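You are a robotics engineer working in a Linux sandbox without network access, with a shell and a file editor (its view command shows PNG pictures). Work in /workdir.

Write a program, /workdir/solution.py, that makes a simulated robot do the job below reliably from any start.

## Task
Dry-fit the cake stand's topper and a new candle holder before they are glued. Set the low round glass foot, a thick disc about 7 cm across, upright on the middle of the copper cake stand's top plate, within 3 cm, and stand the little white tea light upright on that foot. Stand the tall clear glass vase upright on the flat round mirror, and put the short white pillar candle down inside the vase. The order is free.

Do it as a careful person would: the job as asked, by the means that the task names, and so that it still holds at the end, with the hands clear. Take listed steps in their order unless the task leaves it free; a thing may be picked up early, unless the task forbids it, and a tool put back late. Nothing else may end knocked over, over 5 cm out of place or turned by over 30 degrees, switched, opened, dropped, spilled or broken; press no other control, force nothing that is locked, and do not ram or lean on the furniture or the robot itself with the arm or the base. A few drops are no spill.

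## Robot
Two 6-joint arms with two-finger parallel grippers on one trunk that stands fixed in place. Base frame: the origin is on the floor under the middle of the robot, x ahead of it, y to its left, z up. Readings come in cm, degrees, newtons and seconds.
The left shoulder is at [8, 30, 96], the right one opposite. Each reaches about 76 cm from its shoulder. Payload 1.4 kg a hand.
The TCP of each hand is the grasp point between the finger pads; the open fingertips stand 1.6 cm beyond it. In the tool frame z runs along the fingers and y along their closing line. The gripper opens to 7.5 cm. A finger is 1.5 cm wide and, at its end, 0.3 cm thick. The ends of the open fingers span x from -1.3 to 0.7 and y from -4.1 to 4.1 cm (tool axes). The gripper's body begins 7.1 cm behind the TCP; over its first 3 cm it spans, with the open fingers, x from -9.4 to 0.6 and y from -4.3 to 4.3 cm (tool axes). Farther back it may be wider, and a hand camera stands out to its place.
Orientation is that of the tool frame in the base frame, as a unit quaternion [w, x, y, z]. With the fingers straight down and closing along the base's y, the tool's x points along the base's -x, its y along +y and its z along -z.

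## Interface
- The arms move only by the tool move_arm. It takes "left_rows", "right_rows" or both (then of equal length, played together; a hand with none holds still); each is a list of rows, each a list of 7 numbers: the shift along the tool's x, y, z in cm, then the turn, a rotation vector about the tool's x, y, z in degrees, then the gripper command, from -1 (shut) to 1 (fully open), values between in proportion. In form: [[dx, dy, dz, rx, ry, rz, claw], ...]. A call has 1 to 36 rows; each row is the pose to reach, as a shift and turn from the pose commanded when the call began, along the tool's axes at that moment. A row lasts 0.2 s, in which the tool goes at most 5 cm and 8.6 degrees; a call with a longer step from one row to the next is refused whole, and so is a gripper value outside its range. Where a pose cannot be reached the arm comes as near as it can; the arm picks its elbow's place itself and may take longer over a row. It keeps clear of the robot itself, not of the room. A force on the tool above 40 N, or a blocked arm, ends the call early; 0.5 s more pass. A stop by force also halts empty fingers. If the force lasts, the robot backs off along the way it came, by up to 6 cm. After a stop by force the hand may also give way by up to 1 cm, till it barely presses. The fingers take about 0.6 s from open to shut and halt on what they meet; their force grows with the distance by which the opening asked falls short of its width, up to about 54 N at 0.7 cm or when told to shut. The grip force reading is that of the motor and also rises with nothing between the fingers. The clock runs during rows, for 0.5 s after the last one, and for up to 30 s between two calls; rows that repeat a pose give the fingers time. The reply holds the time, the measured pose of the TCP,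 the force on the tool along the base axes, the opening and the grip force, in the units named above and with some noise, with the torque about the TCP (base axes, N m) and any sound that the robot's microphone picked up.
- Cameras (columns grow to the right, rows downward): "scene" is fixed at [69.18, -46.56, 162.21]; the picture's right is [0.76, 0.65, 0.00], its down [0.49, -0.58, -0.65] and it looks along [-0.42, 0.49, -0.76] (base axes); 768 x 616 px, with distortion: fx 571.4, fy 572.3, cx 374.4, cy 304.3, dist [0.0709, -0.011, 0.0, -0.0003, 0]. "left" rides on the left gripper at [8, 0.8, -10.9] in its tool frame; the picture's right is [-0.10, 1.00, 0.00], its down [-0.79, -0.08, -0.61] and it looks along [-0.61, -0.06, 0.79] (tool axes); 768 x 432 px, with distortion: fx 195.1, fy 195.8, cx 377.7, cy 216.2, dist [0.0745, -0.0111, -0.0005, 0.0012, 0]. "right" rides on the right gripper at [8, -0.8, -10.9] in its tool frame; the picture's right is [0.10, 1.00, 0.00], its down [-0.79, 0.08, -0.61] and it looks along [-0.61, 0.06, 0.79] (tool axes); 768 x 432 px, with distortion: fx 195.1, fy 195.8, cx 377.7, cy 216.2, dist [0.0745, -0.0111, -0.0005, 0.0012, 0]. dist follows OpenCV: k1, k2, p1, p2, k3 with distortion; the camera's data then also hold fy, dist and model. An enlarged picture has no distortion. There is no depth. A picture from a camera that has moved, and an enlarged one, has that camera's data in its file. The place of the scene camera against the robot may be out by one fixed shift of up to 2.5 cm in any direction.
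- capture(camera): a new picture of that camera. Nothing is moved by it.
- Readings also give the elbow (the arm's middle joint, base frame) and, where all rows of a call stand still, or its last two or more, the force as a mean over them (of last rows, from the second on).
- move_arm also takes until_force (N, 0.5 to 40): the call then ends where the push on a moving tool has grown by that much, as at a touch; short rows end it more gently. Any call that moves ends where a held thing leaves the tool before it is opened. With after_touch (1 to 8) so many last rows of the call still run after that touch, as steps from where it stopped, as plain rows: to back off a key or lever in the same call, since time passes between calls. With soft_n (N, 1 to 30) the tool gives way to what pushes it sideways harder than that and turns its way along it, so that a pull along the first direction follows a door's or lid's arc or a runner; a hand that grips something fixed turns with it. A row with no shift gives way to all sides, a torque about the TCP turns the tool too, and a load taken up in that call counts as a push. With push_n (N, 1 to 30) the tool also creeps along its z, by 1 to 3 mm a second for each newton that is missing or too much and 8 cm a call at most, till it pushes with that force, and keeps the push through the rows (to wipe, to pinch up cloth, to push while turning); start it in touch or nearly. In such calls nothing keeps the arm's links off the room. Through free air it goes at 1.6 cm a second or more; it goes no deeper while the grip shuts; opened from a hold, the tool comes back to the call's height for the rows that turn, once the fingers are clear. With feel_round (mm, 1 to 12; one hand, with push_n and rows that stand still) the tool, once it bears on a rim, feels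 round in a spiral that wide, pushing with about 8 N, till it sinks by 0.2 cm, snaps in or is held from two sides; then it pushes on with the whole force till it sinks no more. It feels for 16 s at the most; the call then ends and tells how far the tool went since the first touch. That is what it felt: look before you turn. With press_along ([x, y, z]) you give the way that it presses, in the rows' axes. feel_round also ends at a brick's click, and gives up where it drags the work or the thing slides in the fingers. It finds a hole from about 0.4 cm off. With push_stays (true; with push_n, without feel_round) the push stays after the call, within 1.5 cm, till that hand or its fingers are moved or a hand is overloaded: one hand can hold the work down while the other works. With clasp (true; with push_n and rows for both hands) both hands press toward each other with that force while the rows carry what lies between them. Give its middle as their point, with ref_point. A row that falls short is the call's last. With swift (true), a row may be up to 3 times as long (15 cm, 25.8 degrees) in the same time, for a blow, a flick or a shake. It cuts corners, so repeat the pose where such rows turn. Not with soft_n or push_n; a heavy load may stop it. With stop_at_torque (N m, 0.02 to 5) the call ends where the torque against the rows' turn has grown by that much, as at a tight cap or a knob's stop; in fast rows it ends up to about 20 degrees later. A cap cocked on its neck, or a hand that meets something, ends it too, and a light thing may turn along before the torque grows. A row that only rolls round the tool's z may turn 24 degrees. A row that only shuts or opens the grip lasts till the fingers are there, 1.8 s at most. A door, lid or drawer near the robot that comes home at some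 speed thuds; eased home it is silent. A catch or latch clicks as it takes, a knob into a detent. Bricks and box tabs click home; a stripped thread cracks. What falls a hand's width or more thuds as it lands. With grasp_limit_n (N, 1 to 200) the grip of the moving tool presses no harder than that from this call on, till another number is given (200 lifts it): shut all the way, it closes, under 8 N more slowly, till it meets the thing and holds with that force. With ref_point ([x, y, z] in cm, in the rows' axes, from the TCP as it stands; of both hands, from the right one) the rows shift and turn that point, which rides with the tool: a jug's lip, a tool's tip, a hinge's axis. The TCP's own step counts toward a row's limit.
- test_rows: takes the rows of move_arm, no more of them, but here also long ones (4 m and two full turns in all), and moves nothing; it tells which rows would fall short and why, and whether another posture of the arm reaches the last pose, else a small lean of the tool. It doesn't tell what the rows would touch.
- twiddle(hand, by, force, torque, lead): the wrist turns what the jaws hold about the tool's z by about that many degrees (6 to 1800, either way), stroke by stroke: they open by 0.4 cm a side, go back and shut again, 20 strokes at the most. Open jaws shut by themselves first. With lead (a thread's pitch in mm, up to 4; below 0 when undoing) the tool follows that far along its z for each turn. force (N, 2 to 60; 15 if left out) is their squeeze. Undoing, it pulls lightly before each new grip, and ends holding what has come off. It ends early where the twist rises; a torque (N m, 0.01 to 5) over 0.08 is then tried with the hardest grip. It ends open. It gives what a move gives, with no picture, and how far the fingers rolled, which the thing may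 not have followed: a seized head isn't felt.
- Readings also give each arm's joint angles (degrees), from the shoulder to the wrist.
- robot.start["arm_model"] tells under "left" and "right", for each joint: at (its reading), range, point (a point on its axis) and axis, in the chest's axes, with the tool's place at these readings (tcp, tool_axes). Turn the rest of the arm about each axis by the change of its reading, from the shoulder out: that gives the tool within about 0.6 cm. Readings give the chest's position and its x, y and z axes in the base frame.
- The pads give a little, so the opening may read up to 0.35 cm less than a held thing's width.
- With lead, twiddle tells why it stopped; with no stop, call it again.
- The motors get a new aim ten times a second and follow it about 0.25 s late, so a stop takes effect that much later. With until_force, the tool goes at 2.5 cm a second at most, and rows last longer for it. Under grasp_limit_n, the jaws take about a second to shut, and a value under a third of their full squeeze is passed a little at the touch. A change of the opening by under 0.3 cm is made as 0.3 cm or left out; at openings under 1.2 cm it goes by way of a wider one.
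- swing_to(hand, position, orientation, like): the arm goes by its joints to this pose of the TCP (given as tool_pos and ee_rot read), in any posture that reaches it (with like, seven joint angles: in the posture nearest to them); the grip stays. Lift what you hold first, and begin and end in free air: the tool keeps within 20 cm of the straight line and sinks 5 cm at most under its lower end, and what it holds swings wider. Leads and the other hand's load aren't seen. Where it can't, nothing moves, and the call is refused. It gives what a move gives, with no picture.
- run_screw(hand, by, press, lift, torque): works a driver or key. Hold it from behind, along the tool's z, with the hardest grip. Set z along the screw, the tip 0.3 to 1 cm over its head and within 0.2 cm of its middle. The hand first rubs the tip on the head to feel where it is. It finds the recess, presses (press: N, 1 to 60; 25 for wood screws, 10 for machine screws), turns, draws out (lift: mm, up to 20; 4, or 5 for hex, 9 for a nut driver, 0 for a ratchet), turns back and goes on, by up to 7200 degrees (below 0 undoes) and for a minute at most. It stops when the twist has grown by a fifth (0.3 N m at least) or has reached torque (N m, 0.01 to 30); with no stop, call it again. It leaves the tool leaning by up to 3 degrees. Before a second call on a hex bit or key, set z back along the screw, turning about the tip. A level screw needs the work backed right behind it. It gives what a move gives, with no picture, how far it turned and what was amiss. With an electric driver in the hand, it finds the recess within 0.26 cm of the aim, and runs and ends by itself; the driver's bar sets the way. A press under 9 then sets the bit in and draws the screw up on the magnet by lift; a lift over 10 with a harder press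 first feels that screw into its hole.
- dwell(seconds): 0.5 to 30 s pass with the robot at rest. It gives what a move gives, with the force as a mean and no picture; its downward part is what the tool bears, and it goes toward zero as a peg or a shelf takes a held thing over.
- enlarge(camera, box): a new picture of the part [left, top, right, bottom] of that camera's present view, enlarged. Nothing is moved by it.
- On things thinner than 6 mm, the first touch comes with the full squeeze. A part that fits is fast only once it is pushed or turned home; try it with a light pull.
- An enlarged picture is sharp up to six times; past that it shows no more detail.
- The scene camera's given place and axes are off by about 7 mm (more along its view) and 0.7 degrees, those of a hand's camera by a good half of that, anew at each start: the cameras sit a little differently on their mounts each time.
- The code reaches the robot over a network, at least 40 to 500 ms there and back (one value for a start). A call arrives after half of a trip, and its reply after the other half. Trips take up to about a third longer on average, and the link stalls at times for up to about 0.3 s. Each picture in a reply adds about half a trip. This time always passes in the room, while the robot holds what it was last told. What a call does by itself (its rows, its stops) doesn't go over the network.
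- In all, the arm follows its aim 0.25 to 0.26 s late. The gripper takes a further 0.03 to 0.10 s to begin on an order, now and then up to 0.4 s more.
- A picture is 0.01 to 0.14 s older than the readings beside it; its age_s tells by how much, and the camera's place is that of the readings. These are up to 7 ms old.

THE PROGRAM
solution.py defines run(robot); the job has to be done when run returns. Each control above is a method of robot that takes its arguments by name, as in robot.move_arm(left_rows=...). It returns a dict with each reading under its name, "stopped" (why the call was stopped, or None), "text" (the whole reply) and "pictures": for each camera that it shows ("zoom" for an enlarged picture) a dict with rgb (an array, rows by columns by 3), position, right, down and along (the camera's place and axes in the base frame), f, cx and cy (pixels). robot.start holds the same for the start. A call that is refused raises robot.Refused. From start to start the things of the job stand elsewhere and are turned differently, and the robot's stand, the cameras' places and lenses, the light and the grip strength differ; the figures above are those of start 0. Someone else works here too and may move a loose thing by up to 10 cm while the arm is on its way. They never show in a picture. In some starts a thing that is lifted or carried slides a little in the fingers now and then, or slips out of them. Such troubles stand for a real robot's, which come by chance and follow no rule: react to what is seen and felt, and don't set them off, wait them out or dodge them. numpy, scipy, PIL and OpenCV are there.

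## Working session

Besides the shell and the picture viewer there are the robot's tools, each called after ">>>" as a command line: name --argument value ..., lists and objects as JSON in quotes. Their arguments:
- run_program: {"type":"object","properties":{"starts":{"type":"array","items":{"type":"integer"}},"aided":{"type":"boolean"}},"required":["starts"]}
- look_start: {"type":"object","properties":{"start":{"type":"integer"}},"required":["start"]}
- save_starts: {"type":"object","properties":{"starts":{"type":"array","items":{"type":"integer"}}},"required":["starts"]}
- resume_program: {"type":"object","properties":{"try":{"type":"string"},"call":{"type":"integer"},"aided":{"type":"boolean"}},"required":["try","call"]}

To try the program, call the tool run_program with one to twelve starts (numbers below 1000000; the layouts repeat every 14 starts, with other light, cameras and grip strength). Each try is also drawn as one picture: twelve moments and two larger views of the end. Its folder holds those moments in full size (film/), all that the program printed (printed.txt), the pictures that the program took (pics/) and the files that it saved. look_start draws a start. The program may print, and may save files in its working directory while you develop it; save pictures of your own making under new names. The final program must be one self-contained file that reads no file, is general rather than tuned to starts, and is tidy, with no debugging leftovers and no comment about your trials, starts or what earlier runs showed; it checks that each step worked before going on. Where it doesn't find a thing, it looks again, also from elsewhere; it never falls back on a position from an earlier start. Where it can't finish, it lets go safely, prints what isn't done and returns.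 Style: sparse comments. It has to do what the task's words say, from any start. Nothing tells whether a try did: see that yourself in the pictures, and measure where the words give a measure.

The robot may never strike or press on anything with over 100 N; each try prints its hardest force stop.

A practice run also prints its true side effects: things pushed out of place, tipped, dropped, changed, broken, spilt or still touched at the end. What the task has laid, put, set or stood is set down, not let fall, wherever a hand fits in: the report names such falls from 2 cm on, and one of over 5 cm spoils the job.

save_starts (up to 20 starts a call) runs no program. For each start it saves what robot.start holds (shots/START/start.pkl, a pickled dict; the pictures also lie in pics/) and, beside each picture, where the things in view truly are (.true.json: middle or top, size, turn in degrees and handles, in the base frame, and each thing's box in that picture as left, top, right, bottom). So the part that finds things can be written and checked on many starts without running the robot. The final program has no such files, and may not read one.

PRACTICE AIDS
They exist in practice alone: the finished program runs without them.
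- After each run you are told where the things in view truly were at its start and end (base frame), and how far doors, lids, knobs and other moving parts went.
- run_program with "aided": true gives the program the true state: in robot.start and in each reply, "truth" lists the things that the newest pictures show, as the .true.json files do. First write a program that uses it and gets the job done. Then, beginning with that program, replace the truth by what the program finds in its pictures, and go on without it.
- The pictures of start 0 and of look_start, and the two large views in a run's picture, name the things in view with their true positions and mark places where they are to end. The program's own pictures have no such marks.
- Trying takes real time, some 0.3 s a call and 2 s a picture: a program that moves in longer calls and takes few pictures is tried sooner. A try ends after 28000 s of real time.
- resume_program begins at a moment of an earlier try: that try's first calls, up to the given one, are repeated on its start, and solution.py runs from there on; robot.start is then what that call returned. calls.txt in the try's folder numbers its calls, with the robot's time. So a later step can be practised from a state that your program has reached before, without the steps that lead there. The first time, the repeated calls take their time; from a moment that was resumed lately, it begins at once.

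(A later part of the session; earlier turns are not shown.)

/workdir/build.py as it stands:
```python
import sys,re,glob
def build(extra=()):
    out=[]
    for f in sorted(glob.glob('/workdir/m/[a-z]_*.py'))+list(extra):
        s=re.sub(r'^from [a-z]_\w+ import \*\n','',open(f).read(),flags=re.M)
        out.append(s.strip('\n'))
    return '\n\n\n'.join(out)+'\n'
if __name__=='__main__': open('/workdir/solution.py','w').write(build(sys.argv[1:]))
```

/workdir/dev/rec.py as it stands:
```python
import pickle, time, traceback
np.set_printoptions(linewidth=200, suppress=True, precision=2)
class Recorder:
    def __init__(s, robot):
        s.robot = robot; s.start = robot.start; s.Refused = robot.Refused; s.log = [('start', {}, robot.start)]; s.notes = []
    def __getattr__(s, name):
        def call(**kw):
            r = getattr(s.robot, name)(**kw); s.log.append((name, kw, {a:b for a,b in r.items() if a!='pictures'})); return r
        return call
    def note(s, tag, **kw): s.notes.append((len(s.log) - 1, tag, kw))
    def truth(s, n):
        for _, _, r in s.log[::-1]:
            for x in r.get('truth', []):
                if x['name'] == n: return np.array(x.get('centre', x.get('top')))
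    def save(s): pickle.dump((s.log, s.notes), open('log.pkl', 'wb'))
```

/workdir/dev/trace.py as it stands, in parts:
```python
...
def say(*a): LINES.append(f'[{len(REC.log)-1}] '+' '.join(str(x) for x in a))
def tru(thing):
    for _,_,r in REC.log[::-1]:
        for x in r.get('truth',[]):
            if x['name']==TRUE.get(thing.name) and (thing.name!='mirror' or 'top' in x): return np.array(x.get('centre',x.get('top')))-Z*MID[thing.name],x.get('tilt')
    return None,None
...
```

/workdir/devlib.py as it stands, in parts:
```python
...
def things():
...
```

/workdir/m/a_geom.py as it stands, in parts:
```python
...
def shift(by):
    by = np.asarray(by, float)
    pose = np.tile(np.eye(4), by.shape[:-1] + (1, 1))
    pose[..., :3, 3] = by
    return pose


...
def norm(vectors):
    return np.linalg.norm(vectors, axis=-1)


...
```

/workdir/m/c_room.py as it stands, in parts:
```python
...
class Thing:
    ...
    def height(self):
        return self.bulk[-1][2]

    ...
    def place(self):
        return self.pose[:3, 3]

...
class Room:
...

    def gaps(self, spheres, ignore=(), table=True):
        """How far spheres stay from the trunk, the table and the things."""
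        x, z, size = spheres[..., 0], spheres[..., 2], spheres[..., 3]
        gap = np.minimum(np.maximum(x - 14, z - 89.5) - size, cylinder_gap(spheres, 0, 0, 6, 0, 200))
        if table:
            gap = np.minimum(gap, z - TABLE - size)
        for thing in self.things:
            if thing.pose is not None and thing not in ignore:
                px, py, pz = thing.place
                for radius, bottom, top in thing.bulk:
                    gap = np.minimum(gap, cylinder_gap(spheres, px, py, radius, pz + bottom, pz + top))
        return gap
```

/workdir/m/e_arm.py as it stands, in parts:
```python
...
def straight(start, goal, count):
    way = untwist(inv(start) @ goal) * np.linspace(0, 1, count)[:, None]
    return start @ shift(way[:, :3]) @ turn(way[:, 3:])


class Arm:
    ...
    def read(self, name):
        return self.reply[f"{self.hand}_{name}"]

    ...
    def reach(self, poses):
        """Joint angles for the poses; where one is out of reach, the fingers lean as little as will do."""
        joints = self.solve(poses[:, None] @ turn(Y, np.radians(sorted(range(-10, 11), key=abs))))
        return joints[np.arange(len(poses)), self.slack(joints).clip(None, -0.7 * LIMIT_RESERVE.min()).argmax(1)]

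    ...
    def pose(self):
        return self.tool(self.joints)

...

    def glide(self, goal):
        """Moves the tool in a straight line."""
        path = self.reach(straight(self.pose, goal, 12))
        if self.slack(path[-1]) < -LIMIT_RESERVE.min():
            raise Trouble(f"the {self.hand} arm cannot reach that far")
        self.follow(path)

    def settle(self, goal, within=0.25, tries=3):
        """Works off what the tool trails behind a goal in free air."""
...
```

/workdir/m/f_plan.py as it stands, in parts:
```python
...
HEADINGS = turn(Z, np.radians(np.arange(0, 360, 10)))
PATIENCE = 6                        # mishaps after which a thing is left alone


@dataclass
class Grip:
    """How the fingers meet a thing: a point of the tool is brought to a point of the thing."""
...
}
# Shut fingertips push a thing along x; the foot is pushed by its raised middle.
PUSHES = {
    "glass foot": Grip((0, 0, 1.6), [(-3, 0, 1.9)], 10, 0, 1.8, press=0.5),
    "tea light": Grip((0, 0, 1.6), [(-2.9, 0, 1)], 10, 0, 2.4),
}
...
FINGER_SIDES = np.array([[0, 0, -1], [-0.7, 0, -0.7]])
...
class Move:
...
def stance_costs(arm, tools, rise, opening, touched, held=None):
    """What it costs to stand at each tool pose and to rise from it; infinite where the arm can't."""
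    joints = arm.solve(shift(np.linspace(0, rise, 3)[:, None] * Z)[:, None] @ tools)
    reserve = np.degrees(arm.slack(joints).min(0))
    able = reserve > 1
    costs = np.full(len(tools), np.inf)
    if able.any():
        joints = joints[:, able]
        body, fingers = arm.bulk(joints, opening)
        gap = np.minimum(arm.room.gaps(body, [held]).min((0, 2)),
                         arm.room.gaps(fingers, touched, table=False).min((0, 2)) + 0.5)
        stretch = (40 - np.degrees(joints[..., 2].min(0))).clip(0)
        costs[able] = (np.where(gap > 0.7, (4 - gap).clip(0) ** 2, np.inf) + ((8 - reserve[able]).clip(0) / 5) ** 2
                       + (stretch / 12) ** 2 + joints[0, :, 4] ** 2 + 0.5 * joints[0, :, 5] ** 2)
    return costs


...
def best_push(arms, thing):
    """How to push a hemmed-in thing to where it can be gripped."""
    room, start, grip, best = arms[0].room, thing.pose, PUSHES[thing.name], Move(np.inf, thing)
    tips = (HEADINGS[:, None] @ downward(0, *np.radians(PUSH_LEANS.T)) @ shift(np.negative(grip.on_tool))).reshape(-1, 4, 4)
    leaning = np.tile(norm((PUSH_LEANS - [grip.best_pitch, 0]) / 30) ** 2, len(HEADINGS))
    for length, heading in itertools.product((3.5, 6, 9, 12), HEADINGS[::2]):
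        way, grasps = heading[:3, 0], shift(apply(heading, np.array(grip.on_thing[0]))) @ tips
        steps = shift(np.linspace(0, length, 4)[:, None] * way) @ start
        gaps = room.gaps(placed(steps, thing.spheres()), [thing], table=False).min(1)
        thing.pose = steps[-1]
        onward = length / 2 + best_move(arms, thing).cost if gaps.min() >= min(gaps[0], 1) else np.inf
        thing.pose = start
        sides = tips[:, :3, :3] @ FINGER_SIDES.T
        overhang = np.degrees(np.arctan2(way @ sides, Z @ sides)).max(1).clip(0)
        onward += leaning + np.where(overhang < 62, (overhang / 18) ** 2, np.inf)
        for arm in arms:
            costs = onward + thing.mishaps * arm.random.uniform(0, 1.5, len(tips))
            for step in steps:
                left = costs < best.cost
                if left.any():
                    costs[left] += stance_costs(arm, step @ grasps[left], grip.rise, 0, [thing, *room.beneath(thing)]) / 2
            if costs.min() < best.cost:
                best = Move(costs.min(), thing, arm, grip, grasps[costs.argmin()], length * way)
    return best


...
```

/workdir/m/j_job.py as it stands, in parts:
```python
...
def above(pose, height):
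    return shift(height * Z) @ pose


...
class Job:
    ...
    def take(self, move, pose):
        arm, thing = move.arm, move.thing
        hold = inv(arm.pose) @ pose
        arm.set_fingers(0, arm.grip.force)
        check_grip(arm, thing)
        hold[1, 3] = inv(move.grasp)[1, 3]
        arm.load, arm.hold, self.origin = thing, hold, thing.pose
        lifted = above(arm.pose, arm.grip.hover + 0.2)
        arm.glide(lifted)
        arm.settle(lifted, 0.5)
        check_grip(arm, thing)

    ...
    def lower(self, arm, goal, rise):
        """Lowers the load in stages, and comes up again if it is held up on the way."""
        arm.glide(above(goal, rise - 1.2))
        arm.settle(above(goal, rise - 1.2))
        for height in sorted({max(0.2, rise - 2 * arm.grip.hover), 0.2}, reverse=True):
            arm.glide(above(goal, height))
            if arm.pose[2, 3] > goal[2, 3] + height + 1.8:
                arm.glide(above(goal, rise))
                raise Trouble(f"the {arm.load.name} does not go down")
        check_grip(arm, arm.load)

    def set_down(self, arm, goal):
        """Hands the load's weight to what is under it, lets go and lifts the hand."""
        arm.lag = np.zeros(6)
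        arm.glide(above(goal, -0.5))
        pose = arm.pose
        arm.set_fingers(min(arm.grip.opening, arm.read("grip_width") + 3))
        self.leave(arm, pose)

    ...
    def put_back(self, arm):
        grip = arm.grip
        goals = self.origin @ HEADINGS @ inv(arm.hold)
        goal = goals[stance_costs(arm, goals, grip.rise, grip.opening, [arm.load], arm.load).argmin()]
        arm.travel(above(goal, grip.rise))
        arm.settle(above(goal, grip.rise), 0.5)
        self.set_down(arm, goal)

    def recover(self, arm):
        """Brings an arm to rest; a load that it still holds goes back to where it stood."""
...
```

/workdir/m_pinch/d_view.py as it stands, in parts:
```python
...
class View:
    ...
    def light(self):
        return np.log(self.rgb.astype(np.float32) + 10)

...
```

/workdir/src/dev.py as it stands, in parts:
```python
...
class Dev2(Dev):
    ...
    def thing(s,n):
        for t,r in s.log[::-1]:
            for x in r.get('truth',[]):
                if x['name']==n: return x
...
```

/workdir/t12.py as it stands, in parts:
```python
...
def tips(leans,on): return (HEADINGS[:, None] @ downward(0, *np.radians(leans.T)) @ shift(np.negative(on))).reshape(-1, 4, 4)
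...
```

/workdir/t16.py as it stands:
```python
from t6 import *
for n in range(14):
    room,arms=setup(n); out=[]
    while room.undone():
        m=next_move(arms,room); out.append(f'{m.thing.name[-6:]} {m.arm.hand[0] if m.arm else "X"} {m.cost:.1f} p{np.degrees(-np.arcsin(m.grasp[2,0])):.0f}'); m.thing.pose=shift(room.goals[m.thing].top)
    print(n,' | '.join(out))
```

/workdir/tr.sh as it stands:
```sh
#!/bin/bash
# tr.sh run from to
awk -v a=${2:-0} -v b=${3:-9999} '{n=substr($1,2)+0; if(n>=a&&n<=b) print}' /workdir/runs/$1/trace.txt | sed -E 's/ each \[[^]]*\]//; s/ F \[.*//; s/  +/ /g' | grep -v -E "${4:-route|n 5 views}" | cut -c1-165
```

```bash
cd /workdir && cat dev/force.py; cp -r m m_push; export OMP_NUM_THREADS=1 OPENBLAS_NUM_THREADS=1; python3 t16.py > /tmp/plan0.txt; python3 - <<'E'
def rep(p,a,b):
    s=open(p).read(); assert s.count(a)==1,(p,a); open(p,'w').write(s.replace(a,b))
rep('m/f_plan.py','''PATIENCE = 6                        # mishaps after which a thing is left alone
''','''PATIENCE = 6                        # mishaps after which a thing is left alone
CLUTTER = 3.0                       # the height of low things that lie about, like the glue gun
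''')
rep('m/f_plan.py','''        gap = np.minimum(arm.room.gaps(body, [held]).min((0, 2)),
                         arm.room.gaps(fingers, touched, table=False).min((0, 2)) + 0.5)
''','''        gap = np.minimum(arm.room.gaps(body, [held], floor=TABLE + CLUTTER).min((0, 2)),
                         arm.room.gaps(fingers, touched, floor=0).min((0, 2)) + 0.5)
''')
rep('m/f_plan.py','[thing], table=False)','[thing], floor=0)')
rep('m/c_room.py','ignore=(), table=True):','ignore=(), floor=TABLE):')
rep('m/c_room.py','''"""How far spheres stay from the trunk, the table and the things."""''','''"""How far spheres stay from the trunk, from the things and above a given height."""''')
rep('m/c_room.py','''        if table:
            gap = np.minimum(gap, z - TABLE - size)
''','''        gap = np.minimum(gap, z - floor - size)
''')
E
grep -n "table=" m/*.py; python3 t16.py > /tmp/plan1.txt; diff /tmp/plan0.txt /tmp/plan1.txt; cat /tmp/plan1.txt
```

```text
_bm=best_move; FORCE={}
def best_move(arms,thing):
    if thing.name in('glass foot','tea light'):
        p=FORCE.setdefault(thing.name,thing.place.copy())
        if norm(thing.place-p)<2.5: return Move(np.inf,thing)
    return _bm(arms,thing)
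8c8
< 7 vase r 0.1 p25 | s foot l 10.0 p35 |  light l 0.1 p20 | candle l 5.1 p55
---
> 7 vase r 0.1 p25 | s foot l 10.1 p30 |  light l 0.1 p20 | candle l 6.7 p55
11c11
< 10 s foot l 8.7 p35 |  light l 0.0 p15 | vase r 0.0 p20 | candle r 0.8 p35
---
> 10 s foot l 10.9 p35 |  light l 0.0 p15 | vase r 0.0 p20 | candle r 0.8 p35
0 s foot l 3.2 p20 |  light l 0.5 p15 | vase r 0.0 p20 | candle l 1.0 p40
1 s foot l 4.9 p15 |  light l 2.1 p15 | vase r 0.0 p20 | candle r 1.0 p40
2 s foot l 0.6 p20 |  light l 0.0 p15 | vase r 0.0 p20 | candle r 1.0 p40
3 s foot l 11.3 p10 |  light l 0.0 p15 | vase r 0.0 p20 | candle l 0.6 p35
4 s foot l 11.1 p10 |  light l 0.4 p15 | vase r 0.0 p20 | candle r 0.3 p25
5 s foot l 10.8 p25 |  light l 0.1 p20 | vase r 0.4 p25 | candle l 2.0 p45
6 s foot l 10.8 p-10 |  light l 0.0 p15 | vase r 0.0 p20 | candle l 1.4 p40
7 vase r 0.1 p25 | s foot l 10.1 p30 |  light l 0.1 p20 | candle l 6.7 p55
8 s foot l 11.2 p30 |  light l 0.1 p20 | vase r 1.4 p35 | candle l 2.1 p45
9 s foot l 5.5 p20 |  light l 0.0 p15 | vase r 0.0 p20 | candle r 0.2 p25
10 s foot l 10.9 p35 |  light l 0.0 p15 | vase r 0.0 p20 | candle r 0.8 p35
11 s foot l 2.4 p10 |  light l 0.0 p15 | vase r 0.0 p20 | candle l 0.7 p35
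12 s foot l 9.2 p15 |  light l 0.5 p15 | vase r 0.0 p20 | candle l 0.6 p35
13 s foot l 11.6 p25 |  light l 3.3 p20 | vase r 0.0 p20 | candle l 3.9 p50
```

```bash
cd /workdir && python3 - <<'E'
def rep(p,a,b):
    s=open(p).read(); assert s.count(a)==1,(p,a); open(p,'w').write(s.replace(a,b))
rep('m/f_plan.py','''# Shut fingertips push a thing along x; the foot is pushed by its raised middle.
PUSHES = {
    "glass foot": Grip((0, 0, 1.6), [(-3, 0, 1.9)], 10, 0, 1.8, press=0.5),
''','''# Shut fingertips move a thing along x: they press on the foot's top, and stand behind the tea light.
PUSHES = {
    "glass foot": Grip((0.3, 0, 1.6), [(0.9, 0, 2.45)], 10, 0, 1.8, press=0.8),
''')
rep('m/f_plan.py','''        sides = tips[:, :3, :3] @ FINGER_SIDES.T
        overhang = np.degrees(np.arctan2(way @ sides, Z @ sides)).max(1).clip(0)
''','''        overhang = np.degrees(np.arctan2(way @ sides, Z @ sides)).max(1).clip(0) * (not grip.press)
''')
rep('m/f_plan.py','''    for length, heading in itertools.product((3.5''','''    sides = tips[:, :3, :3] @ FINGER_SIDES.T
    for length, heading in itertools.product((3.5''')
E
cat > dev/drags.py <<'E'
_bm=best_move; FORCE={'n':0}
def best_move(arms,thing):
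    if thing.name=='glass foot' and FORCE['n']<3:
        if norm(thing.place-FORCE.setdefault('p',thing.place.copy()))<5: return Move(np.inf,thing)
    return _bm(arms,thing)
_push=Job.push
def _p(s,move,pose):
    a=tru(move.thing)[0]
    try: _push(s,move,pose)
    finally:
        b=tru(move.thing); say('DRAG',move.arm.hand,'want',move.push,'got',b[0]-a,b[1],'lean %.0f'%np.degrees(np.arccos(-move.grasp[2,2])))
        FORCE['n']+=1; FORCE['p']=move.thing.place.copy()
        if FORCE['n']==3: raise SystemExit
Job.push=_p
_r0=run
def run(robot):
    try: _r0(robot)
    except SystemExit: pass
E
python3 build.py dev/drags.py dev/rec.py dev/trace.py
```

```text
(no output)
```

>>> run_program --starts '[103,7]' --aided true

```text
start 103: the program ran to its end; ended at 428 s after 328 calls; force stops 0; side effects: none; picture: runs/038_start103/film.png
truly, at the start (base frame, cm): glass foot middle [58.6, 10.4, 77.2], turned 44.0 degrees; cake stand's top plate top [41.9, 16.8, 97.6], turned -45.0 degrees; tea light middle [34.9, -7.8, 77.8], turned -156.0 degrees; glass foot's top top [58.6, 10.4, 78.5], turned 44.0 degrees; glass vase middle [59.4, -23.5, 85.0], turned 35.0 degrees; round mirror top [46.0, -10.6, 76.3], turned -45.0 degrees; short pillar candle middle [61.8, 0.3, 80.7], turned 42.0 degrees; cake stand middle [41.9, 16.6, 87.5], turned -45.0 degrees; loaded glue stick middle [50.2, 32.2, 77.6], slid to 0.0 (shut 0.0, open 9.6); round mirror middle [46.0, -10.6, 76.1], turned -45.0 degrees; glue gun middle [58.7, 35.7, 77.3], turned -9.0 degrees; glue gun trigger middle [56.8, 35.2, 77.3], turned to -0.0 degrees (shut 0.0, open 17.0); bead trim middle [45.4, 3.5, 77.2]; wire stand middle [62.9, 32.2, 77.4], turned to -0.0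 degrees (shut 0.0, open 75.0); short candle holder middle [68.0, 24.4, 85.8], turned -25.0 degrees; tall candle holder middle [68.6, 33.4, 87.8], turned -5.0 degrees
truly, at the end (base frame, cm): glass foot middle [42.3, 17.2, 98.9], turned -7.0 degrees; cake stand's top plate top [41.9, 16.8, 97.6], turned -45.0 degrees; tea light middle [42.2, 17.3, 101.9], turned -126.0 degrees; glass foot's top top [42.3, 17.2, 100.1], turned -7.0 degrees; glass vase middle [46.2, -10.5, 85.3], turned 56.0 degrees; round mirror top [46.0, -10.6, 76.3], turned -45.0 degrees; short pillar candle middle [46.5, -10.7, 81.9], turned 83.0 degrees; cake stand middle [41.9, 16.6, 87.5], turned -45.0 degrees; loaded glue stick middle [50.2, 32.2, 77.6], slid to 0.0 (shut 0.0, open 9.6); glue gun switch middle [53.8, 33.8, 79.0], slid to 0.6 (shut 0.0, open 0.6)
truly, parts that move: loaded glue stick slides from 0 (shut) to 96 (open) mm: 0 at the start, 0 to 0 on the way, 0 at the end; glue gun trigger turns from 0 (shut) to 17 (open) degrees: -0 at the start, -0 to -0 on the way, -0 at the end; wire stand turns from 0 (shut) to 75 (open) degrees: -0 at the start, -0 to -0 on the way, -0 at the end; glue gun switch slides from 0 (shut) to 6 (open) mm: 6 at the start, 6 to 6 on the way, 6 at the end
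the glass foot is not seen where it was pushed

start 7: the program ran to its end; ended at 466 s after 424 calls; force stops 0; side effects: none; picture: runs/038_start7/film.png
truly, at the start (base frame, cm): glass foot middle [63.4, 19.2, 77.2], turned 71.0 degrees; cake stand's top plate top [45.4, 27.4, 97.6], turned -45.0 degrees; tea light middle [32.7, -1.6, 77.8], turned 7.0 degrees; glass foot's top top [63.4, 19.2, 78.5], turned 71.0 degrees; glass vase middle [52.9, -18.8, 85.0], turned 28.0 degrees; round mirror top [49.5, 0.0, 76.3], turned -45.0 degrees; short pillar candle middle [69.9, 0.4, 80.7], turned -138.0 degrees; cake stand middle [45.5, 27.2, 87.5], turned -45.0 degrees; loaded glue stick middle [53.8, 42.8, 77.6], slid to 0.0 (shut 0.0, open 9.6); glue gun middle [62.3, 46.3, 77.3], turned -9.0 degrees; glue gun trigger middle [60.3, 45.8, 77.3], turned to -0.0 degrees (shut 0.0, open 17.0); wire stand middle [66.4, 42.8, 77.4], turned to -0.0 degrees (shut 0.0, open 75.0); bead trim middle [48.9, 14.1, 77.2]; round mirror middle [49.5, 0.0, 76.1], turned -45.0 degrees; tall candle holder middle [72.1, 44.0, 87.8], turned -5.0 degrees; short candle holder middle [71.5, 35.0, 85.8], turned -25.0 degrees
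truly, at the end (base frame, cm): glass foot middle [45.6, 27.7, 98.9], turned 43.0 degrees; cake stand's top plate top [45.4, 27.4, 97.6], turned -45.0 degrees; tea light middle [45.7, 27.8, 101.9], turned 57.0 degrees; glass foot's top top [45.6, 27.7, 100.1], turned 43.0 degrees; glass vase middle [49.1, 0.2, 85.3], turned 48.0 degrees; round mirror top [49.5, 0.0, 76.3], turned -45.0 degrees; short pillar candle middle [48.5, 0.5, 81.9], turned -127.0 degrees; cake stand middle [45.5, 27.2, 87.5], turned -45.0 degrees; loaded glue stick middle [53.8, 42.8, 77.6], slid to 0.0 (shut 0.0, open 9.6)
truly, parts that move: loaded glue stick slides from 0 (shut) to 96 (open) mm: 0 at the start, 0 to 0 on the way, 0 at the end; glue gun trigger turns from 0 (shut) to 17 (open) degrees: -0 at the start, -0 to -0 on the way, -0 at the end; wire stand turns from 0 (shut) to 75 (open) degrees: -0 at the start, -0 to -0 on the way, -0 at the end; glue gun switch slides from 0 (shut) to 6 (open) mm: 6 at the start, 6 to 6 on the way, 6 at the end
the glass foot is not seen where it was pushed
the vase does not go down
```

```bash
cd /workdir && for r in 038_start103 038_start7; do echo == $r; grep -n -E "MOVE|DRAG|TROUBLE" runs/$r/trace.txt | cut -c1-200; grep -B16 "DRAG" runs/$r/trace.txt | grep -v -E "route|tie|n 5 views" | sed -E 's/ each \[[^]]*\]//; s/  +/ /g' | cut -c1-150; done
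```

```text
== 038_start103
38:[80] MOVE glass foot left cost 18.2 pitch 30 head 30 SLIDE [ -6.   -10.39   0.  ] lean 30
54:[102] TROUBLE the glass foot is not seen where it was pushed | None None ('glass foot', [58.6, 10.3, 77.2], 0)
55:[102] DRAG left want [ -6.   -10.39   0.  ] got [ 0.  -0.1  0. ] 0 lean 30
85:[164] MOVE glass foot left cost 10.8 pitch 25 head 30 
117:[204] MOVE tea light left cost 0.1 pitch 20 head -50 
150:[244] MOVE vase right cost 0.1 pitch 25 head 10 
182:[286] MOVE pillar candle right cost 1.5 pitch 40 head -0 
212:[319] MOVE none None
[82] fingers (0,) 0.0 32.9 moved [-0.1 -0.04 -0.06] 
[83] settle err [0.04 0.15 0.32] rot 0.2
[87] sight glass foot n 16 views 2 fit 0.50 [57.62 9.76 76. ] true [58.6 10.4 75.98] 0
[94] sight vase n 15 views 2 fit 0.32 [ 57.7 -24.06 76. ] true [ 59.4 -23.5 76. ] 0
[94] sight pillar candle n 15 views 2 fit 0.47 [60.62 -0.46 76. ] true [61.8 0.3 76. ] 0
[94] aim glass foot True [-0.03 0.1 -0. ]
[95] glide err [-0.03 0.03 0.02] z 81.3 F [1.9, -1.1, 1.9]
[95] settle err [-0.03 0.03 0.02] rot 0.2
[96] glide err [ 0.11 -0.08 1.08] z 79.2 F [1.0, -1.4, 4.9]
[97] glide err [ 0.12 -0.03 0.28] z 79.2 F [-5.9, 5.9, 1.0]
[102] sight glass foot n 19 views 2 fit 0.07 [50.31 -2.89 76. ] true [58.6 10.3 75.98] 0
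[102] TROUBLE the glass foot is not seen where it was pushed | None None ('glass foot', [58.6, 10.3, 77.2], 0)
[102] DRAG left want [ -6. -10.39 0. ] got [ 0. -0.1 0. ] 0 lean 30
== 038_start7
38:[80] MOVE glass foot left cost 6.2 pitch 30 head 30 SLIDE [-3.  -5.2  0. ] lean 30
53:[104] TROUBLE the glass foot is not seen where it was pushed | None None ('glass foot', [63.4, 19.1, 77.2], 0)
54:[104] DRAG left want [-3.  -5.2  0. ] got [ 0.  -0.1  0. ] 0 lean 30
84:[166] MOVE vase right cost 0.1 pitch 25 head 20 
110:[201] TROUBLE the vase does not go down | None 210.3 ('vase', [49.1, 0.3, 87.8], 1)
145:[268] MOVE vase right cost 0.3 pitch 25 head 10 
154:[285] MOVE vase right cost 0.5 pitch 30 head 20 
185:[327] MOVE pillar candle left cost 6.8 pitch 55 head -30 
216:[362] MOVE glass foot left cost 10.0 pitch 30 head 30 
244:[391] MOVE tea light left cost 0.1 pitch 20 head -50 
273:[415] MOVE none None
[80] MOVE glass foot left cost 6.2 pitch 30 head 30 SLIDE [-3. -5.2 0. ] lean 30
[81] fingers (0,) 0.0 43.6 moved [-0.12 -0.03 -0.07] 
[84] settle err [-0.02 0.04 -0.4 ] rot 0.4
[88] sight glass foot n 16 views 2 fit 0.38 [63.5 20.02 76. ] true [63.4 19.2 75.98] 0
[95] sight vase n 15 views 2 fit 0.32 [ 53.24 -18.13 76. ] true [ 52.9 -18.8 76. ] 0
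[95] sight pillar candle n 15 views 2 fit 0.48 [70.24 1.13 76. ] true [69.9 0.4 76. ] 0
[95] aim glass foot True [-0.05 0.03 -0. ]
[96] glide err [-0.13 0.03 -0.66] z 81.3 F [7.3, -1.4, -0.7]
[97] settle err [-0.14 -0.06 -0.15] rot 0.3
[98] glide err [ 0.19 -0.07 0.93] z 79.2 F [-2.2, -0.1, 1.9]
[99] glide err [ 0.1 -0.01 0.17] z 79.2 F [4.2, -0.7, -1.3]
[104] sight glass foot n 19 views 2 fit 0.09 [57.8 11.96 76. ] true [63.4 19.1 75.98] 0
[104] TROUBLE the glass foot is not seen where it was pushed | None None ('glass foot', [63.4, 19.1, 77.2], 0)
[104] DRAG left want [-3. -5.2 0. ] got [ 0. -0.1 0. ] 0 lean 30
```

```bash
cd /workdir && ./tr.sh 038_start7 180 290 | grep -v -E "tie|n 15 views|n 1[0-9] views [3-9]" | head -60; cat > solution.py <<'E'
import numpy as np
from scipy.spatial.transform import Rotation
np.set_printoptions(precision=2,suppress=True)
def run(robot):
    r=robot.start; R=Rotation.from_quat(np.roll(r['left_ee_rot'],-1)).as_matrix()
    def foot(r): return [(x['centre'],x['tilt']) for x in r.get('truth',[]) if x['name']=='glass foot']
    robot.capture(camera='left')
    way=np.array([-.5,-.866,0]); s=1
    for press in (1,1,1,1):
        r=robot.move_arm(left_rows=[[*(R.T@[0,0,-press*k/3]),0,0,0,-1] for k in (1,2,3)])
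        print('down',r['left_tool_pos'],r['left_wrist_force'],foot(r),r['stopped'])
        r=robot.move_arm(left_rows=[[*(R.T@way*s*3*k/8),0,0,0,-1] for k in range(1,9)])
        print('drag',r['left_tool_pos'],r['left_wrist_force'],foot(r),r['stopped']); s=-s
E
```

```text
[180] glide err [-0.09 0.02 -0.15] z 96.1
[180] settle err [-0.09 0.02 -0.15] rot 0.3
[181] glide err [-0.01 0.04 0.08] z 92.1
[181] settle err [-0.01 0.04 0.08] rot 0.1
[182] fingers (0, 200) 0.58 56.9 moved [-0.09 0.02 -0.02] 
[183] glide err [-0.85 -0.25 -1. ] z 96.6
[184] settle err [-0.04 0.2 -0.17] rot 0.8
[186] settle err [-0.09 0.09 -0.16] rot 0.6
[190] hold vase [-0.22 -0.42 -0.63] [0.21 0.09] at [49.25 0.22 79.41] tilt 2.2 true [49.3 -0.2 77.4] 2 w 0.43
[190] sight mirror n 16 views 2 fit 0.77 [49.79 0.69 76. ] true [49.5 0. 76. ] None
[197] aim mirror True [ 0. -0. 0.]
[198] glide err [-0.09 -0.03 -0.74] z 96.2
[199] settle err [-0.08 -0.04 -0.02] rot 0.4
[200] glide err [-0.14 -0.02 1.83] z 93.4
[201] glide err [-0.17 -0.07 0.53] z 97.4
[201] TROUBLE the vase does not go down | None 210.3 ('vase', [49.1, 0.3, 87.8], 1)
[202] settle err [-0.09 0.13 0.26] rot 0.4
[203] glide err [-0.22 0.7 2.51] z 92.4
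[204] fingers (3.4,) 3.42 0.0 moved [ 0.04 -0.45 -2.14] 
[205] glide err [ 0.05 -0.13 -0.41] z 100.4
[205] LETGO vase off [ 1.3 -18.3 -0.3] tilt 0
[208] fingers (7.5,) 7.46 0.1 moved [-0.15 0.04 0.01] 
[209] fingers (7.5,) 7.5 0.1 moved [-0.12 -0.07 -0.06] 
[268] sight vase n 16 views 1 fit 0.22 [ 52.67 -17.22 77.91] true [ 50.8 -18.3 76. ] 0
[268] MOVE vase right cost 0.3 pitch 25 head 10 
[269] fingers (3.4,) 3.46 0.1 moved [-0.15 0.02 -0.07] 
[270] settle err [-0.1 -0.11 0.1 ] rot 0.1
[274] sight vase n 16 views 2 fit 0.15 [ 52.6 -17.26 77.91] true [ 50.8 -18.3 76. ] 0
[285] sight vase n 32 views 2 fit 0.27 [ 51.14 -17.61 76. ] true [ 50.8 -18.3 76. ] 0
[285] MOVE vase right cost 0.5 pitch 30 head 20 
[286] fingers (3.4,) 3.46 0.2 moved [ 0.06 -0. -0.09] 
[287] settle err [ 0.05 -0.06 -0.21] rot 0.6
```

>>> resume_program --try "038_start103" --call 96 --aided true

```text
start 103: the program ran to its end; ended at 144 s after 9 calls; force stops 0; side effects: vase foot is still touched; picture: runs/039_start103/film.png
truly, at the start (base frame, cm): glass foot middle [58.6, 10.4, 77.2], turned 44.0 degrees; cake stand's top plate top [41.9, 16.8, 97.6], turned -45.0 degrees; tea light middle [34.9, -7.8, 77.8], turned -156.0 degrees; glass foot's top top [58.6, 10.4, 78.5], turned 44.0 degrees; glass vase middle [59.4, -23.5, 85.0], turned 35.0 degrees; round mirror top [46.0, -10.6, 76.3], turned -45.0 degrees; short pillar candle middle [61.8, 0.3, 80.7], turned 42.0 degrees; cake stand middle [41.9, 16.6, 87.5], turned -45.0 degrees; loaded glue stick middle [50.2, 32.2, 77.6], slid to 0.0 (shut 0.0, open 9.6); round mirror middle [46.0, -10.6, 76.1], turned -45.0 degrees; glue gun middle [58.7, 35.7, 77.3], turned -9.0 degrees; glue gun trigger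 middle [56.8, 35.2, 77.3], turned to -0.0 degrees (shut 0.0, open 17.0); bead trim middle [45.4, 3.5, 77.2]; wire stand middle [62.9, 32.2, 77.4], turned to -0.0 degrees (shut 0.0, open 75.0); short candle holder middle [68.0, 24.4, 85.8], turned -25.0 degrees; tall candle holder middle [68.6, 33.4, 87.8], turned -5.0 degrees
truly, at the end (base frame, cm): glass foot middle [59.8, 9.2, 77.2], turned 44.0 degrees; tea light middle [34.9, -7.8, 77.8], turned -156.0 degrees; glass foot's top top [59.8, 9.2, 78.4], turned 44.0 degrees; glass vase middle [59.4, -23.5, 85.0], turned 35.0 degrees; round mirror top [46.0, -10.6, 76.3], turned -45.0 degrees; short pillar candle middle [61.8, 0.3, 80.7], turned 42.0 degrees; bead trim middle [45.4, 3.5, 77.2]; gem middle [70.2, -2.4, 76.7], turned -123.0 degrees; gem middle [73.6, 0.9, 76.7], turned -122.0 degrees; ribbon spool middle [74.1, 17.6, 78.9], turned -45.0 degrees; short candle holder middle [68.0, 24.4, 85.8], turned -25.0 degrees; gem middle [73.7, -5.4, 76.7], turned -81.0 degrees; gem tray middle [75.3, -3.9, 76.6], turned -45.0 degrees; cake stand middle [41.9, 16.6, 87.5], turned -45.0 degrees; gem middle [77.3, -2.1, 76.7], turned -80.0 degrees; round mirror middle [46.0, -10.6, 76.1], turned -45.0 degrees
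truly, parts that move: loaded glue stick slides from 0 (shut) to 96 (open) mm: 0 at the start, 0 to 0 on the way, 0 at the end; glue gun trigger turns from 0 (shut) to 17 (open) degrees: -0 at the start, -0 to -0 on the way, -0 at the end; wire stand turns from 0 (shut) to 75 (open) degrees: -0 at the start, -0 to -0 on the way, -0 at the end
down [57.97, 9.06, 80.25] [4.9, -3.6, 7.8] [([58.6, 10.4, 77.2], 0)] None
drag [57.55, 7.52, 80.19] [3.1, 1.0, 7.0] [([58.4, 9.2, 77.2], 0)] None
down [57.54, 7.49, 80.11] [-0.2, 1.3, 8.5] [([58.4, 9.2, 77.2], 0)] None
drag [57.86, 8.14, 80.17] [-9.7, 1.5, 9.0] [([58.5, 9.2, 77.2], 0)] None
down [57.87, 8.1, 80.09] [-6.0, -0.5, 12.1] [([58.5, 9.2, 77.2], 0)] None
drag [57.64, 7.49, 80.06] [0.7, 0.7, 10.8] [([58.5, 9.2, 77.2], 0)] None
down [57.64, 7.47, 79.96] [-1.1, 1.2, 13.3] [([58.5, 9.2, 77.2], 0)] None
drag [59.09, 8.08, 80.04] [-7.6, 1.3, 13.6] [([59.8, 9.2, 77.2], 0)] None
```

```bash
cd /workdir && cat > solution.py <<'E'
import numpy as np
from scipy.spatial.transform import Rotation
np.set_printoptions(precision=2,suppress=True)
def run(robot):
    r=robot.start; R=Rotation.from_quat(np.roll(r['left_ee_rot'],-1)).as_matrix()
    def foot(r): return [(x['centre'],x['tilt']) for x in r.get('truth',[]) if x['name']=='glass foot']
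    robot.capture(camera='left')
    way=np.array([-.5,-.866,0]); press=1.5
    r=robot.move_arm(left_rows=[[*(R.T@[0,0,-press*k/3]),0,0,0,-1] for k in (1,2,3)])
    print('down',r['left_tool_pos'],r['left_wrist_force'],foot(r),r['stopped'])
    for s in (1,1,1,1,-1,-1,-1,-1,-1):
        r=robot.move_arm(left_rows=[[*(R.T@way*s*3*k/6),0,0,0,-1] for k in range(1,7)])
        print('drag',r['left_tool_pos'],r['left_wrist_force'],foot(r),r['stopped'])
E
```

```text
(no output)
```

>>> resume_program --try "038_start103" --call 96 --aided true

```text
start 103: the program ran to its end; ended at 148 s after 11 calls; force stops 0; side effects: vase foot is still touched; picture: runs/040_start103/film.png
truly, at the start (base frame, cm): glass foot middle [58.6, 10.4, 77.2], turned 44.0 degrees; cake stand's top plate top [41.9, 16.8, 97.6], turned -45.0 degrees; tea light middle [34.9, -7.8, 77.8], turned -156.0 degrees; glass foot's top top [58.6, 10.4, 78.5], turned 44.0 degrees; glass vase middle [59.4, -23.5, 85.0], turned 35.0 degrees; round mirror top [46.0, -10.6, 76.3], turned -45.0 degrees; short pillar candle middle [61.8, 0.3, 80.7], turned 42.0 degrees; cake stand middle [41.9, 16.6, 87.5], turned -45.0 degrees; loaded glue stick middle [50.2, 32.2, 77.6], slid to 0.0 (shut 0.0, open 9.6); round mirror middle [46.0, -10.6, 76.1], turned -45.0 degrees; glue gun middle [58.7, 35.7, 77.3], turned -9.0 degrees; glue gun trigger middle [56.8, 35.2, 77.3], turned to -0.0 degrees (shut 0.0, open 17.0); bead trim middle [45.4, 3.5, 77.2]; wire stand middle [62.9, 32.2, 77.4], turned to -0.0 degrees (shut 0.0, open 75.0); short candle holder middle [68.0, 24.4, 85.8], turned -25.0 degrees; tall candle holder middle [68.6, 33.4, 87.8], turned -5.0 degrees
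truly, at the end (base frame, cm): glass foot middle [60.8, 10.4, 77.2], turned 46.0 degrees; tea light middle [34.9, -7.8, 77.8], turned -156.0 degrees; glass foot's top top [60.8, 10.4, 78.5], turned 46.0 degrees; glass vase middle [59.4, -23.5, 85.0], turned 35.0 degrees; round mirror top [46.0, -10.6, 76.3], turned -45.0 degrees; short pillar candle middle [62.3, 0.3, 80.7], turned 39.0 degrees; gem middle [70.2, -2.4, 76.7], turned -123.0 degrees; ribbon spool middle [74.1, 17.6, 78.9], turned -45.0 degrees; bead trim middle [45.4, 3.5, 77.2]; gem middle [73.6, 0.9, 76.7], turned -122.0 degrees; short candle holder middle [68.0, 24.4, 85.8], turned -25.0 degrees; gem middle [73.7, -5.4, 76.7], turned -81.0 degrees; gem tray middle [75.3, -3.9, 76.6], turned -45.0 degrees; gem middle [77.3, -2.1, 76.7], turned -80.0 degrees; cake stand middle [41.9, 16.6, 87.5], turned -45.0 degrees; wire stand middle [62.9, 32.2, 77.4], turned to -0.0 degrees (shut 0.0, open 75.0)
truly, parts that move: loaded glue stick slides from 0 (shut) to 96 (open) mm: 0 at the start, 0 to 0 on the way, 0 at the end; glue gun trigger turns from 0 (shut) to 17 (open) degrees: -0 at the start, -0 to -0 on the way, -0 at the end; wire stand turns from 0 (shut) to 75 (open) degrees: -0 at the start, -0 to -0 on the way, -0 at the end
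down [58.01, 9.12, 80.2] [5.8, -4.5, 9.7] [([58.6, 10.4, 77.2], 0)] None
drag [57.73, 7.78, 80.17] [7.4, -1.3, 8.5] [([58.6, 9.5, 77.2], 0)] None
drag [56.63, 4.88, 80.15] [-3.0, 5.1, 6.0] [([57.7, 6.7, 77.2], 0)] None
drag [55.32, 2.06, 80.16] [-4.6, 7.4, 4.5] [([56.4, 3.9, 77.2], 0)] None
drag [53.76, -0.59, 80.12] [-8.7, 10.5, 4.8] [([55.0, 1.4, 77.2], 0)] None
drag [54.17, -0.04, 80.22] [2.8, -4.9, 7.2] [([55.0, 1.4, 77.2], 0)] None
drag [55.19, 1.11, 80.28] [-1.6, -4.8, 8.8] [([55.9, 2.3, 77.2], 0)] None
drag [57.12, 4.08, 80.31] [-1.4, -2.4, 5.2] [([57.6, 4.8, 77.2], 0)] None
drag [58.9, 7.16, 80.29] [-7.6, 2.1, 6.1] [([59.3, 7.8, 77.2], 0)] None
drag [60.39, 9.85, 80.31] [-7.0, 1.0, 5.8] [([60.8, 10.4, 77.2], 0)] None
```

```bash
cd /workdir && python3 - <<'E'
def rep(p,a,b):
    s=open(p).read(); assert s.count(a)==1,(p,a); open(p,'w').write(s.replace(a,b))
rep('m/f_plan.py','10, 0, 1.8, press=0.8)','10, 0, 1.8, press=2.2)')
rep('m/e_arm.py','''    def glide(self, goal):
        """Moves the tool in a straight line."""
        path = self.reach(straight(self.pose, goal, 12))
''','''    def glide(self, goal, press=0.0):
        """Moves the tool in a straight line, aiming all the way that far below it."""
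        path = self.reach(shift(-press * Z) @ straight(self.pose, goal, 12))
''')
rep('m/j_job.py','''        arm, thing = move.arm, move.thing
        thing.pose = shift(move.push) @ thing.pose
        arm.glide(above(shift(move.push) @ pose @ move.grasp, -move.grip.press))
''','''        """The harder the fingertips press, the farther they trail their aim."""
        arm, thing, press = move.arm, move.thing, move.grip.press
        thing.pose = shift(move.push) @ thing.pose
        arm.glide(shift(move.push * (1 + 0.7 * press / norm(move.push))) @ pose @ move.grasp, press)
''')
rep('m/j_job.py','''            if arm.pose[2, 3] > goal[2, 3] + height + 1.8:
''','''            if arm.pose[2, 3] > goal[2, 3] + height + arm.grip.hover - 1:
''')
rep('m/j_job.py','''        grip = arm.grip
        goals = self.origin @ HEADINGS @ inv(arm.hold)
        goal = goals[stance_costs(arm, goals, grip.rise, grip.opening, [arm.load], arm.load).argmin()]
''','''        thing, grip = arm.load, arm.grip
        goals = self.origin @ HEADINGS @ inv(arm.hold)
        goal = goals[stance_costs(arm, goals, grip.rise, grip.opening, [thing], thing).argmin()]
''')
rep('m/j_job.py','''        arm.settle(above(goal, grip.rise), 0.5)
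        self.set_down(arm, goal)
''','''        arm.settle(above(goal, grip.rise), 0.5)
        self.set_down(arm, goal)
        thing.pose[2, 3] = self.origin[2, 3]
''')
E
sed -i 's/if FORCE\[.n.\]==3: raise SystemExit/if FORCE["n"]==3: raise SystemExit/; s/FORCE\[.p.\]=move.thing.place.copy()/FORCE["p"]=move.thing.place.copy()/' dev/drags.py; cat dev/drags.py | head -5;  python3 build.py dev/drags.py dev/rec.py dev/trace.py
```

```text
_bm=best_move; FORCE={'n':0}
def best_move(arms,thing):
    if thing.name=='glass foot' and FORCE['n']<3:
        if norm(thing.place-FORCE.setdefault('p',thing.place.copy()))<5: return Move(np.inf,thing)
    return _bm(arms,thing)
```

>>> run_program --starts '[7,4,2]' --aided true

```text
start 7: the program ran to its end; ended at 617 s after 611 calls; force stops 0; side effects: none; picture: runs/041_start7/film.png
truly, at the start (base frame, cm): glass foot middle [63.4, 19.2, 77.2], turned 71.0 degrees; cake stand's top plate top [45.4, 27.4, 97.6], turned -45.0 degrees; tea light middle [32.7, -1.6, 77.8], turned 7.0 degrees; glass foot's top top [63.4, 19.2, 78.5], turned 71.0 degrees; glass vase middle [52.9, -18.8, 85.0], turned 28.0 degrees; round mirror top [49.5, 0.0, 76.3], turned -45.0 degrees; short pillar candle middle [69.9, 0.4, 80.7], turned -138.0 degrees; cake stand middle [45.5, 27.2, 87.5], turned -45.0 degrees; loaded glue stick middle [53.8, 42.8, 77.6], slid to 0.0 (shut 0.0, open 9.6); glue gun middle [62.3, 46.3, 77.3], turned -9.0 degrees; glue gun trigger middle [60.3, 45.8, 77.3], turned to -0.0 degrees (shut 0.0, open 17.0); wire stand middle [66.4, 42.8, 77.4], turned to -0.0 degrees (shut 0.0, open 75.0); bead trim middle [48.9, 14.1, 77.2]; round mirror middle [49.5, 0.0, 76.1], turned -45.0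 degrees; tall candle holder middle [72.1, 44.0, 87.8], turned -5.0 degrees; short candle holder middle [71.5, 35.0, 85.8], turned -25.0 degrees
truly, at the end (base frame, cm): glass foot middle [64.0, 26.7, 77.2], turned 71.0 degrees; cake stand's top plate top [45.4, 27.4, 97.6], turned -45.0 degrees; tea light middle [32.7, -1.6, 77.8], turned 7.0 degrees; glass foot's top top [64.0, 26.7, 78.5], turned 71.0 degrees; glass vase middle [49.4, -0.6, 85.3], turned 47.0 degrees; round mirror top [49.5, 0.0, 76.3], turned -45.0 degrees; short pillar candle middle [49.2, -1.2, 81.9], turned -137.0 degrees; cake stand middle [45.5, 27.2, 87.5], turned -45.0 degrees; loaded glue stick middle [53.8, 42.8, 77.6], slid to 0.0 (shut 0.0, open 9.6)
truly, parts that move: loaded glue stick slides from 0 (shut) to 96 (open) mm: 0 at the start, 0 to 0 on the way, 0 at the end; glue gun trigger turns from 0 (shut) to 17 (open) degrees: -0 at the start, -0 to -0 on the way, -0 at the end; wire stand turns from 0 (shut) to 75 (open) degrees: -0 at the start, -0 to -0 on the way, -0 at the end; glue gun switch slides from 0 (shut) to 6 (open) mm: 6 at the start, 6 to 6 on the way, 6 at the end
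the right arm was stopped
no hand has room to get at the glass foot
no hand has room to get at the glass foot
no hand has room to get at the glass foot
no hand has room to get at the glass foot
no hand has room to get at the glass foot
no hand has room to get at the glass foot
not done: the glass foot is not seen on the cake stand
not done: the tea light is not seen on the glass foot

start 4: the program ran to its end; ended at 263 s after 207 calls; force stops 0; side effects: none; picture: runs/041_start4/film.png
truly, at the start (base frame, cm): glass foot middle [46.5, 4.7, 77.2], turned -144.0 degrees; cake stand's top plate top [34.8, 16.8, 97.6], turned -45.0 degrees; tea light middle [33.3, -2.1, 77.8], turned 149.0 degrees; glass foot's top top [46.5, 4.7, 78.5], turned -144.0 degrees; glass vase middle [49.8, -29.3, 85.0], turned -37.0 degrees; round mirror top [38.9, -10.6, 76.3], turned -45.0 degrees; short pillar candle middle [53.2, -3.5, 80.7], turned -127.0 degrees; loaded glue stick middle [43.2, 32.2, 77.6], slid to 0.0 (shut 0.0, open 9.6); glue gun switch middle [46.7, 33.8, 79.0], slid to 0.6 (shut 0.0, open 0.6); cake stand middle [34.9, 16.6, 87.5], turned -45.0 degrees; glue gun middle [51.6, 35.7, 77.3], turned -9.0 degrees; glue gun trigger middle [49.7, 35.2, 77.3], turned to -0.0 degrees (shut 0.0, open 17.0); wire stand middle [55.8, 32.2, 77.4], turned to -0.0 degrees (shut 0.0, open 75.0); tall candle holder middle [61.5, 33.4, 87.8], turned -5.0 degrees; short candle holder middle [60.9, 24.4, 85.8], turned -25.0 degrees; round mirror middle [38.9, -10.6, 76.1], turned -45.0 degrees
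truly, at the end (base frame, cm): glass foot middle [56.7, 13.4, 77.2], turned -142.0 degrees; cake stand's top plate top [34.8, 16.8, 97.6], turned -45.0 degrees; tea light middle [33.3, -2.1, 77.8], turned 149.0 degrees; glass foot's top top [56.7, 13.4, 78.5], turned -142.0 degrees; glass vase middle [49.8, -29.3, 85.0], turned -37.0 degrees; round mirror top [38.9, -10.6, 76.3], turned -45.0 degrees; short pillar candle middle [53.2, -3.5, 80.7], turned -127.0 degrees; cake stand middle [34.9, 16.6, 87.5], turned -45.0 degrees; loaded glue stick middle [43.2, 32.2, 77.6], slid to 0.0 (shut 0.0, open 9.6); glue gun switch middle [46.7, 33.8, 79.0], slid to 0.6 (shut 0.0, open 0.6); glue gun middle [51.6, 35.7, 77.3], turned -9.0 degrees; glue gun trigger middle [49.7, 35.2, 77.3], turned to -0.0 degrees (shut 0.0, open 17.0)
truly, parts that move: loaded glue stick slides from 0 (shut) to 96 (open) mm: 0 at the start, 0 to 0 on the way, 0 at the end; glue gun switch slides from 0 (shut) to 6 (open) mm: 6 at the start, 6 to 6 on the way, 6 at the end; glue gun trigger turns from 0 (shut) to 17 (open) degrees: -0 at the start, -0 to -0 on the way, -0 at the end; wire stand turns from 0 (shut) to 75 (open) degrees: -0 at the start, -0 to -0 on the way, -0 at the end

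start 2: the program ran to its end; ended at 1652 s after 1438 calls; force stops 0; side effects: vase foot tipped; vase foot was dropped, not set down; glass foot was let fall 23 cm into its place; picture: runs/041_start2/film.png
truly, at the start (base frame, cm): glass foot middle [54.5, 6.9, 77.2], turned -6.0 degrees; cake stand's top plate top [38.5, 20.3, 97.6], turned -46.0 degrees; tea light middle [29.1, -3.8, 77.8], turned 120.0 degrees; glass foot's top top [54.5, 6.9, 78.5], turned -6.0 degrees; glass vase middle [47.2, -23.5, 85.0], turned 8.0 degrees; round mirror top [42.4, -7.1, 76.3], turned -45.0 degrees; short pillar candle middle [64.3, -7.7, 80.7], turned -53.0 degrees; cake stand middle [38.5, 20.1, 87.5], turned -46.0 degrees; loaded glue stick middle [46.7, 35.7, 77.6], slid to 0.0 (shut 0.0, open 9.6); glue gun switch middle [50.2, 37.4, 79.0], slid to 0.6 (shut 0.0, open 0.6); glue gun middle [55.2, 39.2, 77.3], turned -9.0 degrees; glue gun trigger middle [53.2, 38.8, 77.3], turned to -0.0 degrees (shut 0.0, open 17.0); wire stand middle [59.3, 35.8, 77.4], turned to -0.0 degrees (shut 0.0, open 75.0); short candle holder middle [64.5, 27.9, 85.8], turned -25.0 degrees; bead trim middle [41.9, 7.0, 77.2]; tall candle holder middle [65.1, 36.9, 87.8], turned -5.0 degrees
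truly, at the end (base frame, cm): 
truly, parts that move: loaded glue stick slides from 0 (shut) to 96 (open) mm: 0 at the start, 0 to 0 on the way, 0 at the end; glue gun switch slides from 0 (shut) to 6 (open) mm: 6 at the start, 6 to 6 on the way, 6 at the end; glue gun trigger turns from 0 (shut) to 17 (open) degrees: -0 at the start, -0 to -0 on the way, -0 at the end; wire stand turns from 0 (shut) to 75 (open) degrees: -0 at the start, -0 to -0 on the way, -0 at the end
the fingers did not get to the glass foot
the left arm was stopped
not seen: glass foot
not seen: glass foot
not seen: glass foot
not seen: glass foot
not seen: glass foot
not seen: glass foot
not seen: glass foot
not seen: glass foot
not seen: glass foot
not seen: glass foot
not done: the glass foot is not seen on the cake stand
not done: the tea light is not seen on the glass foot
```

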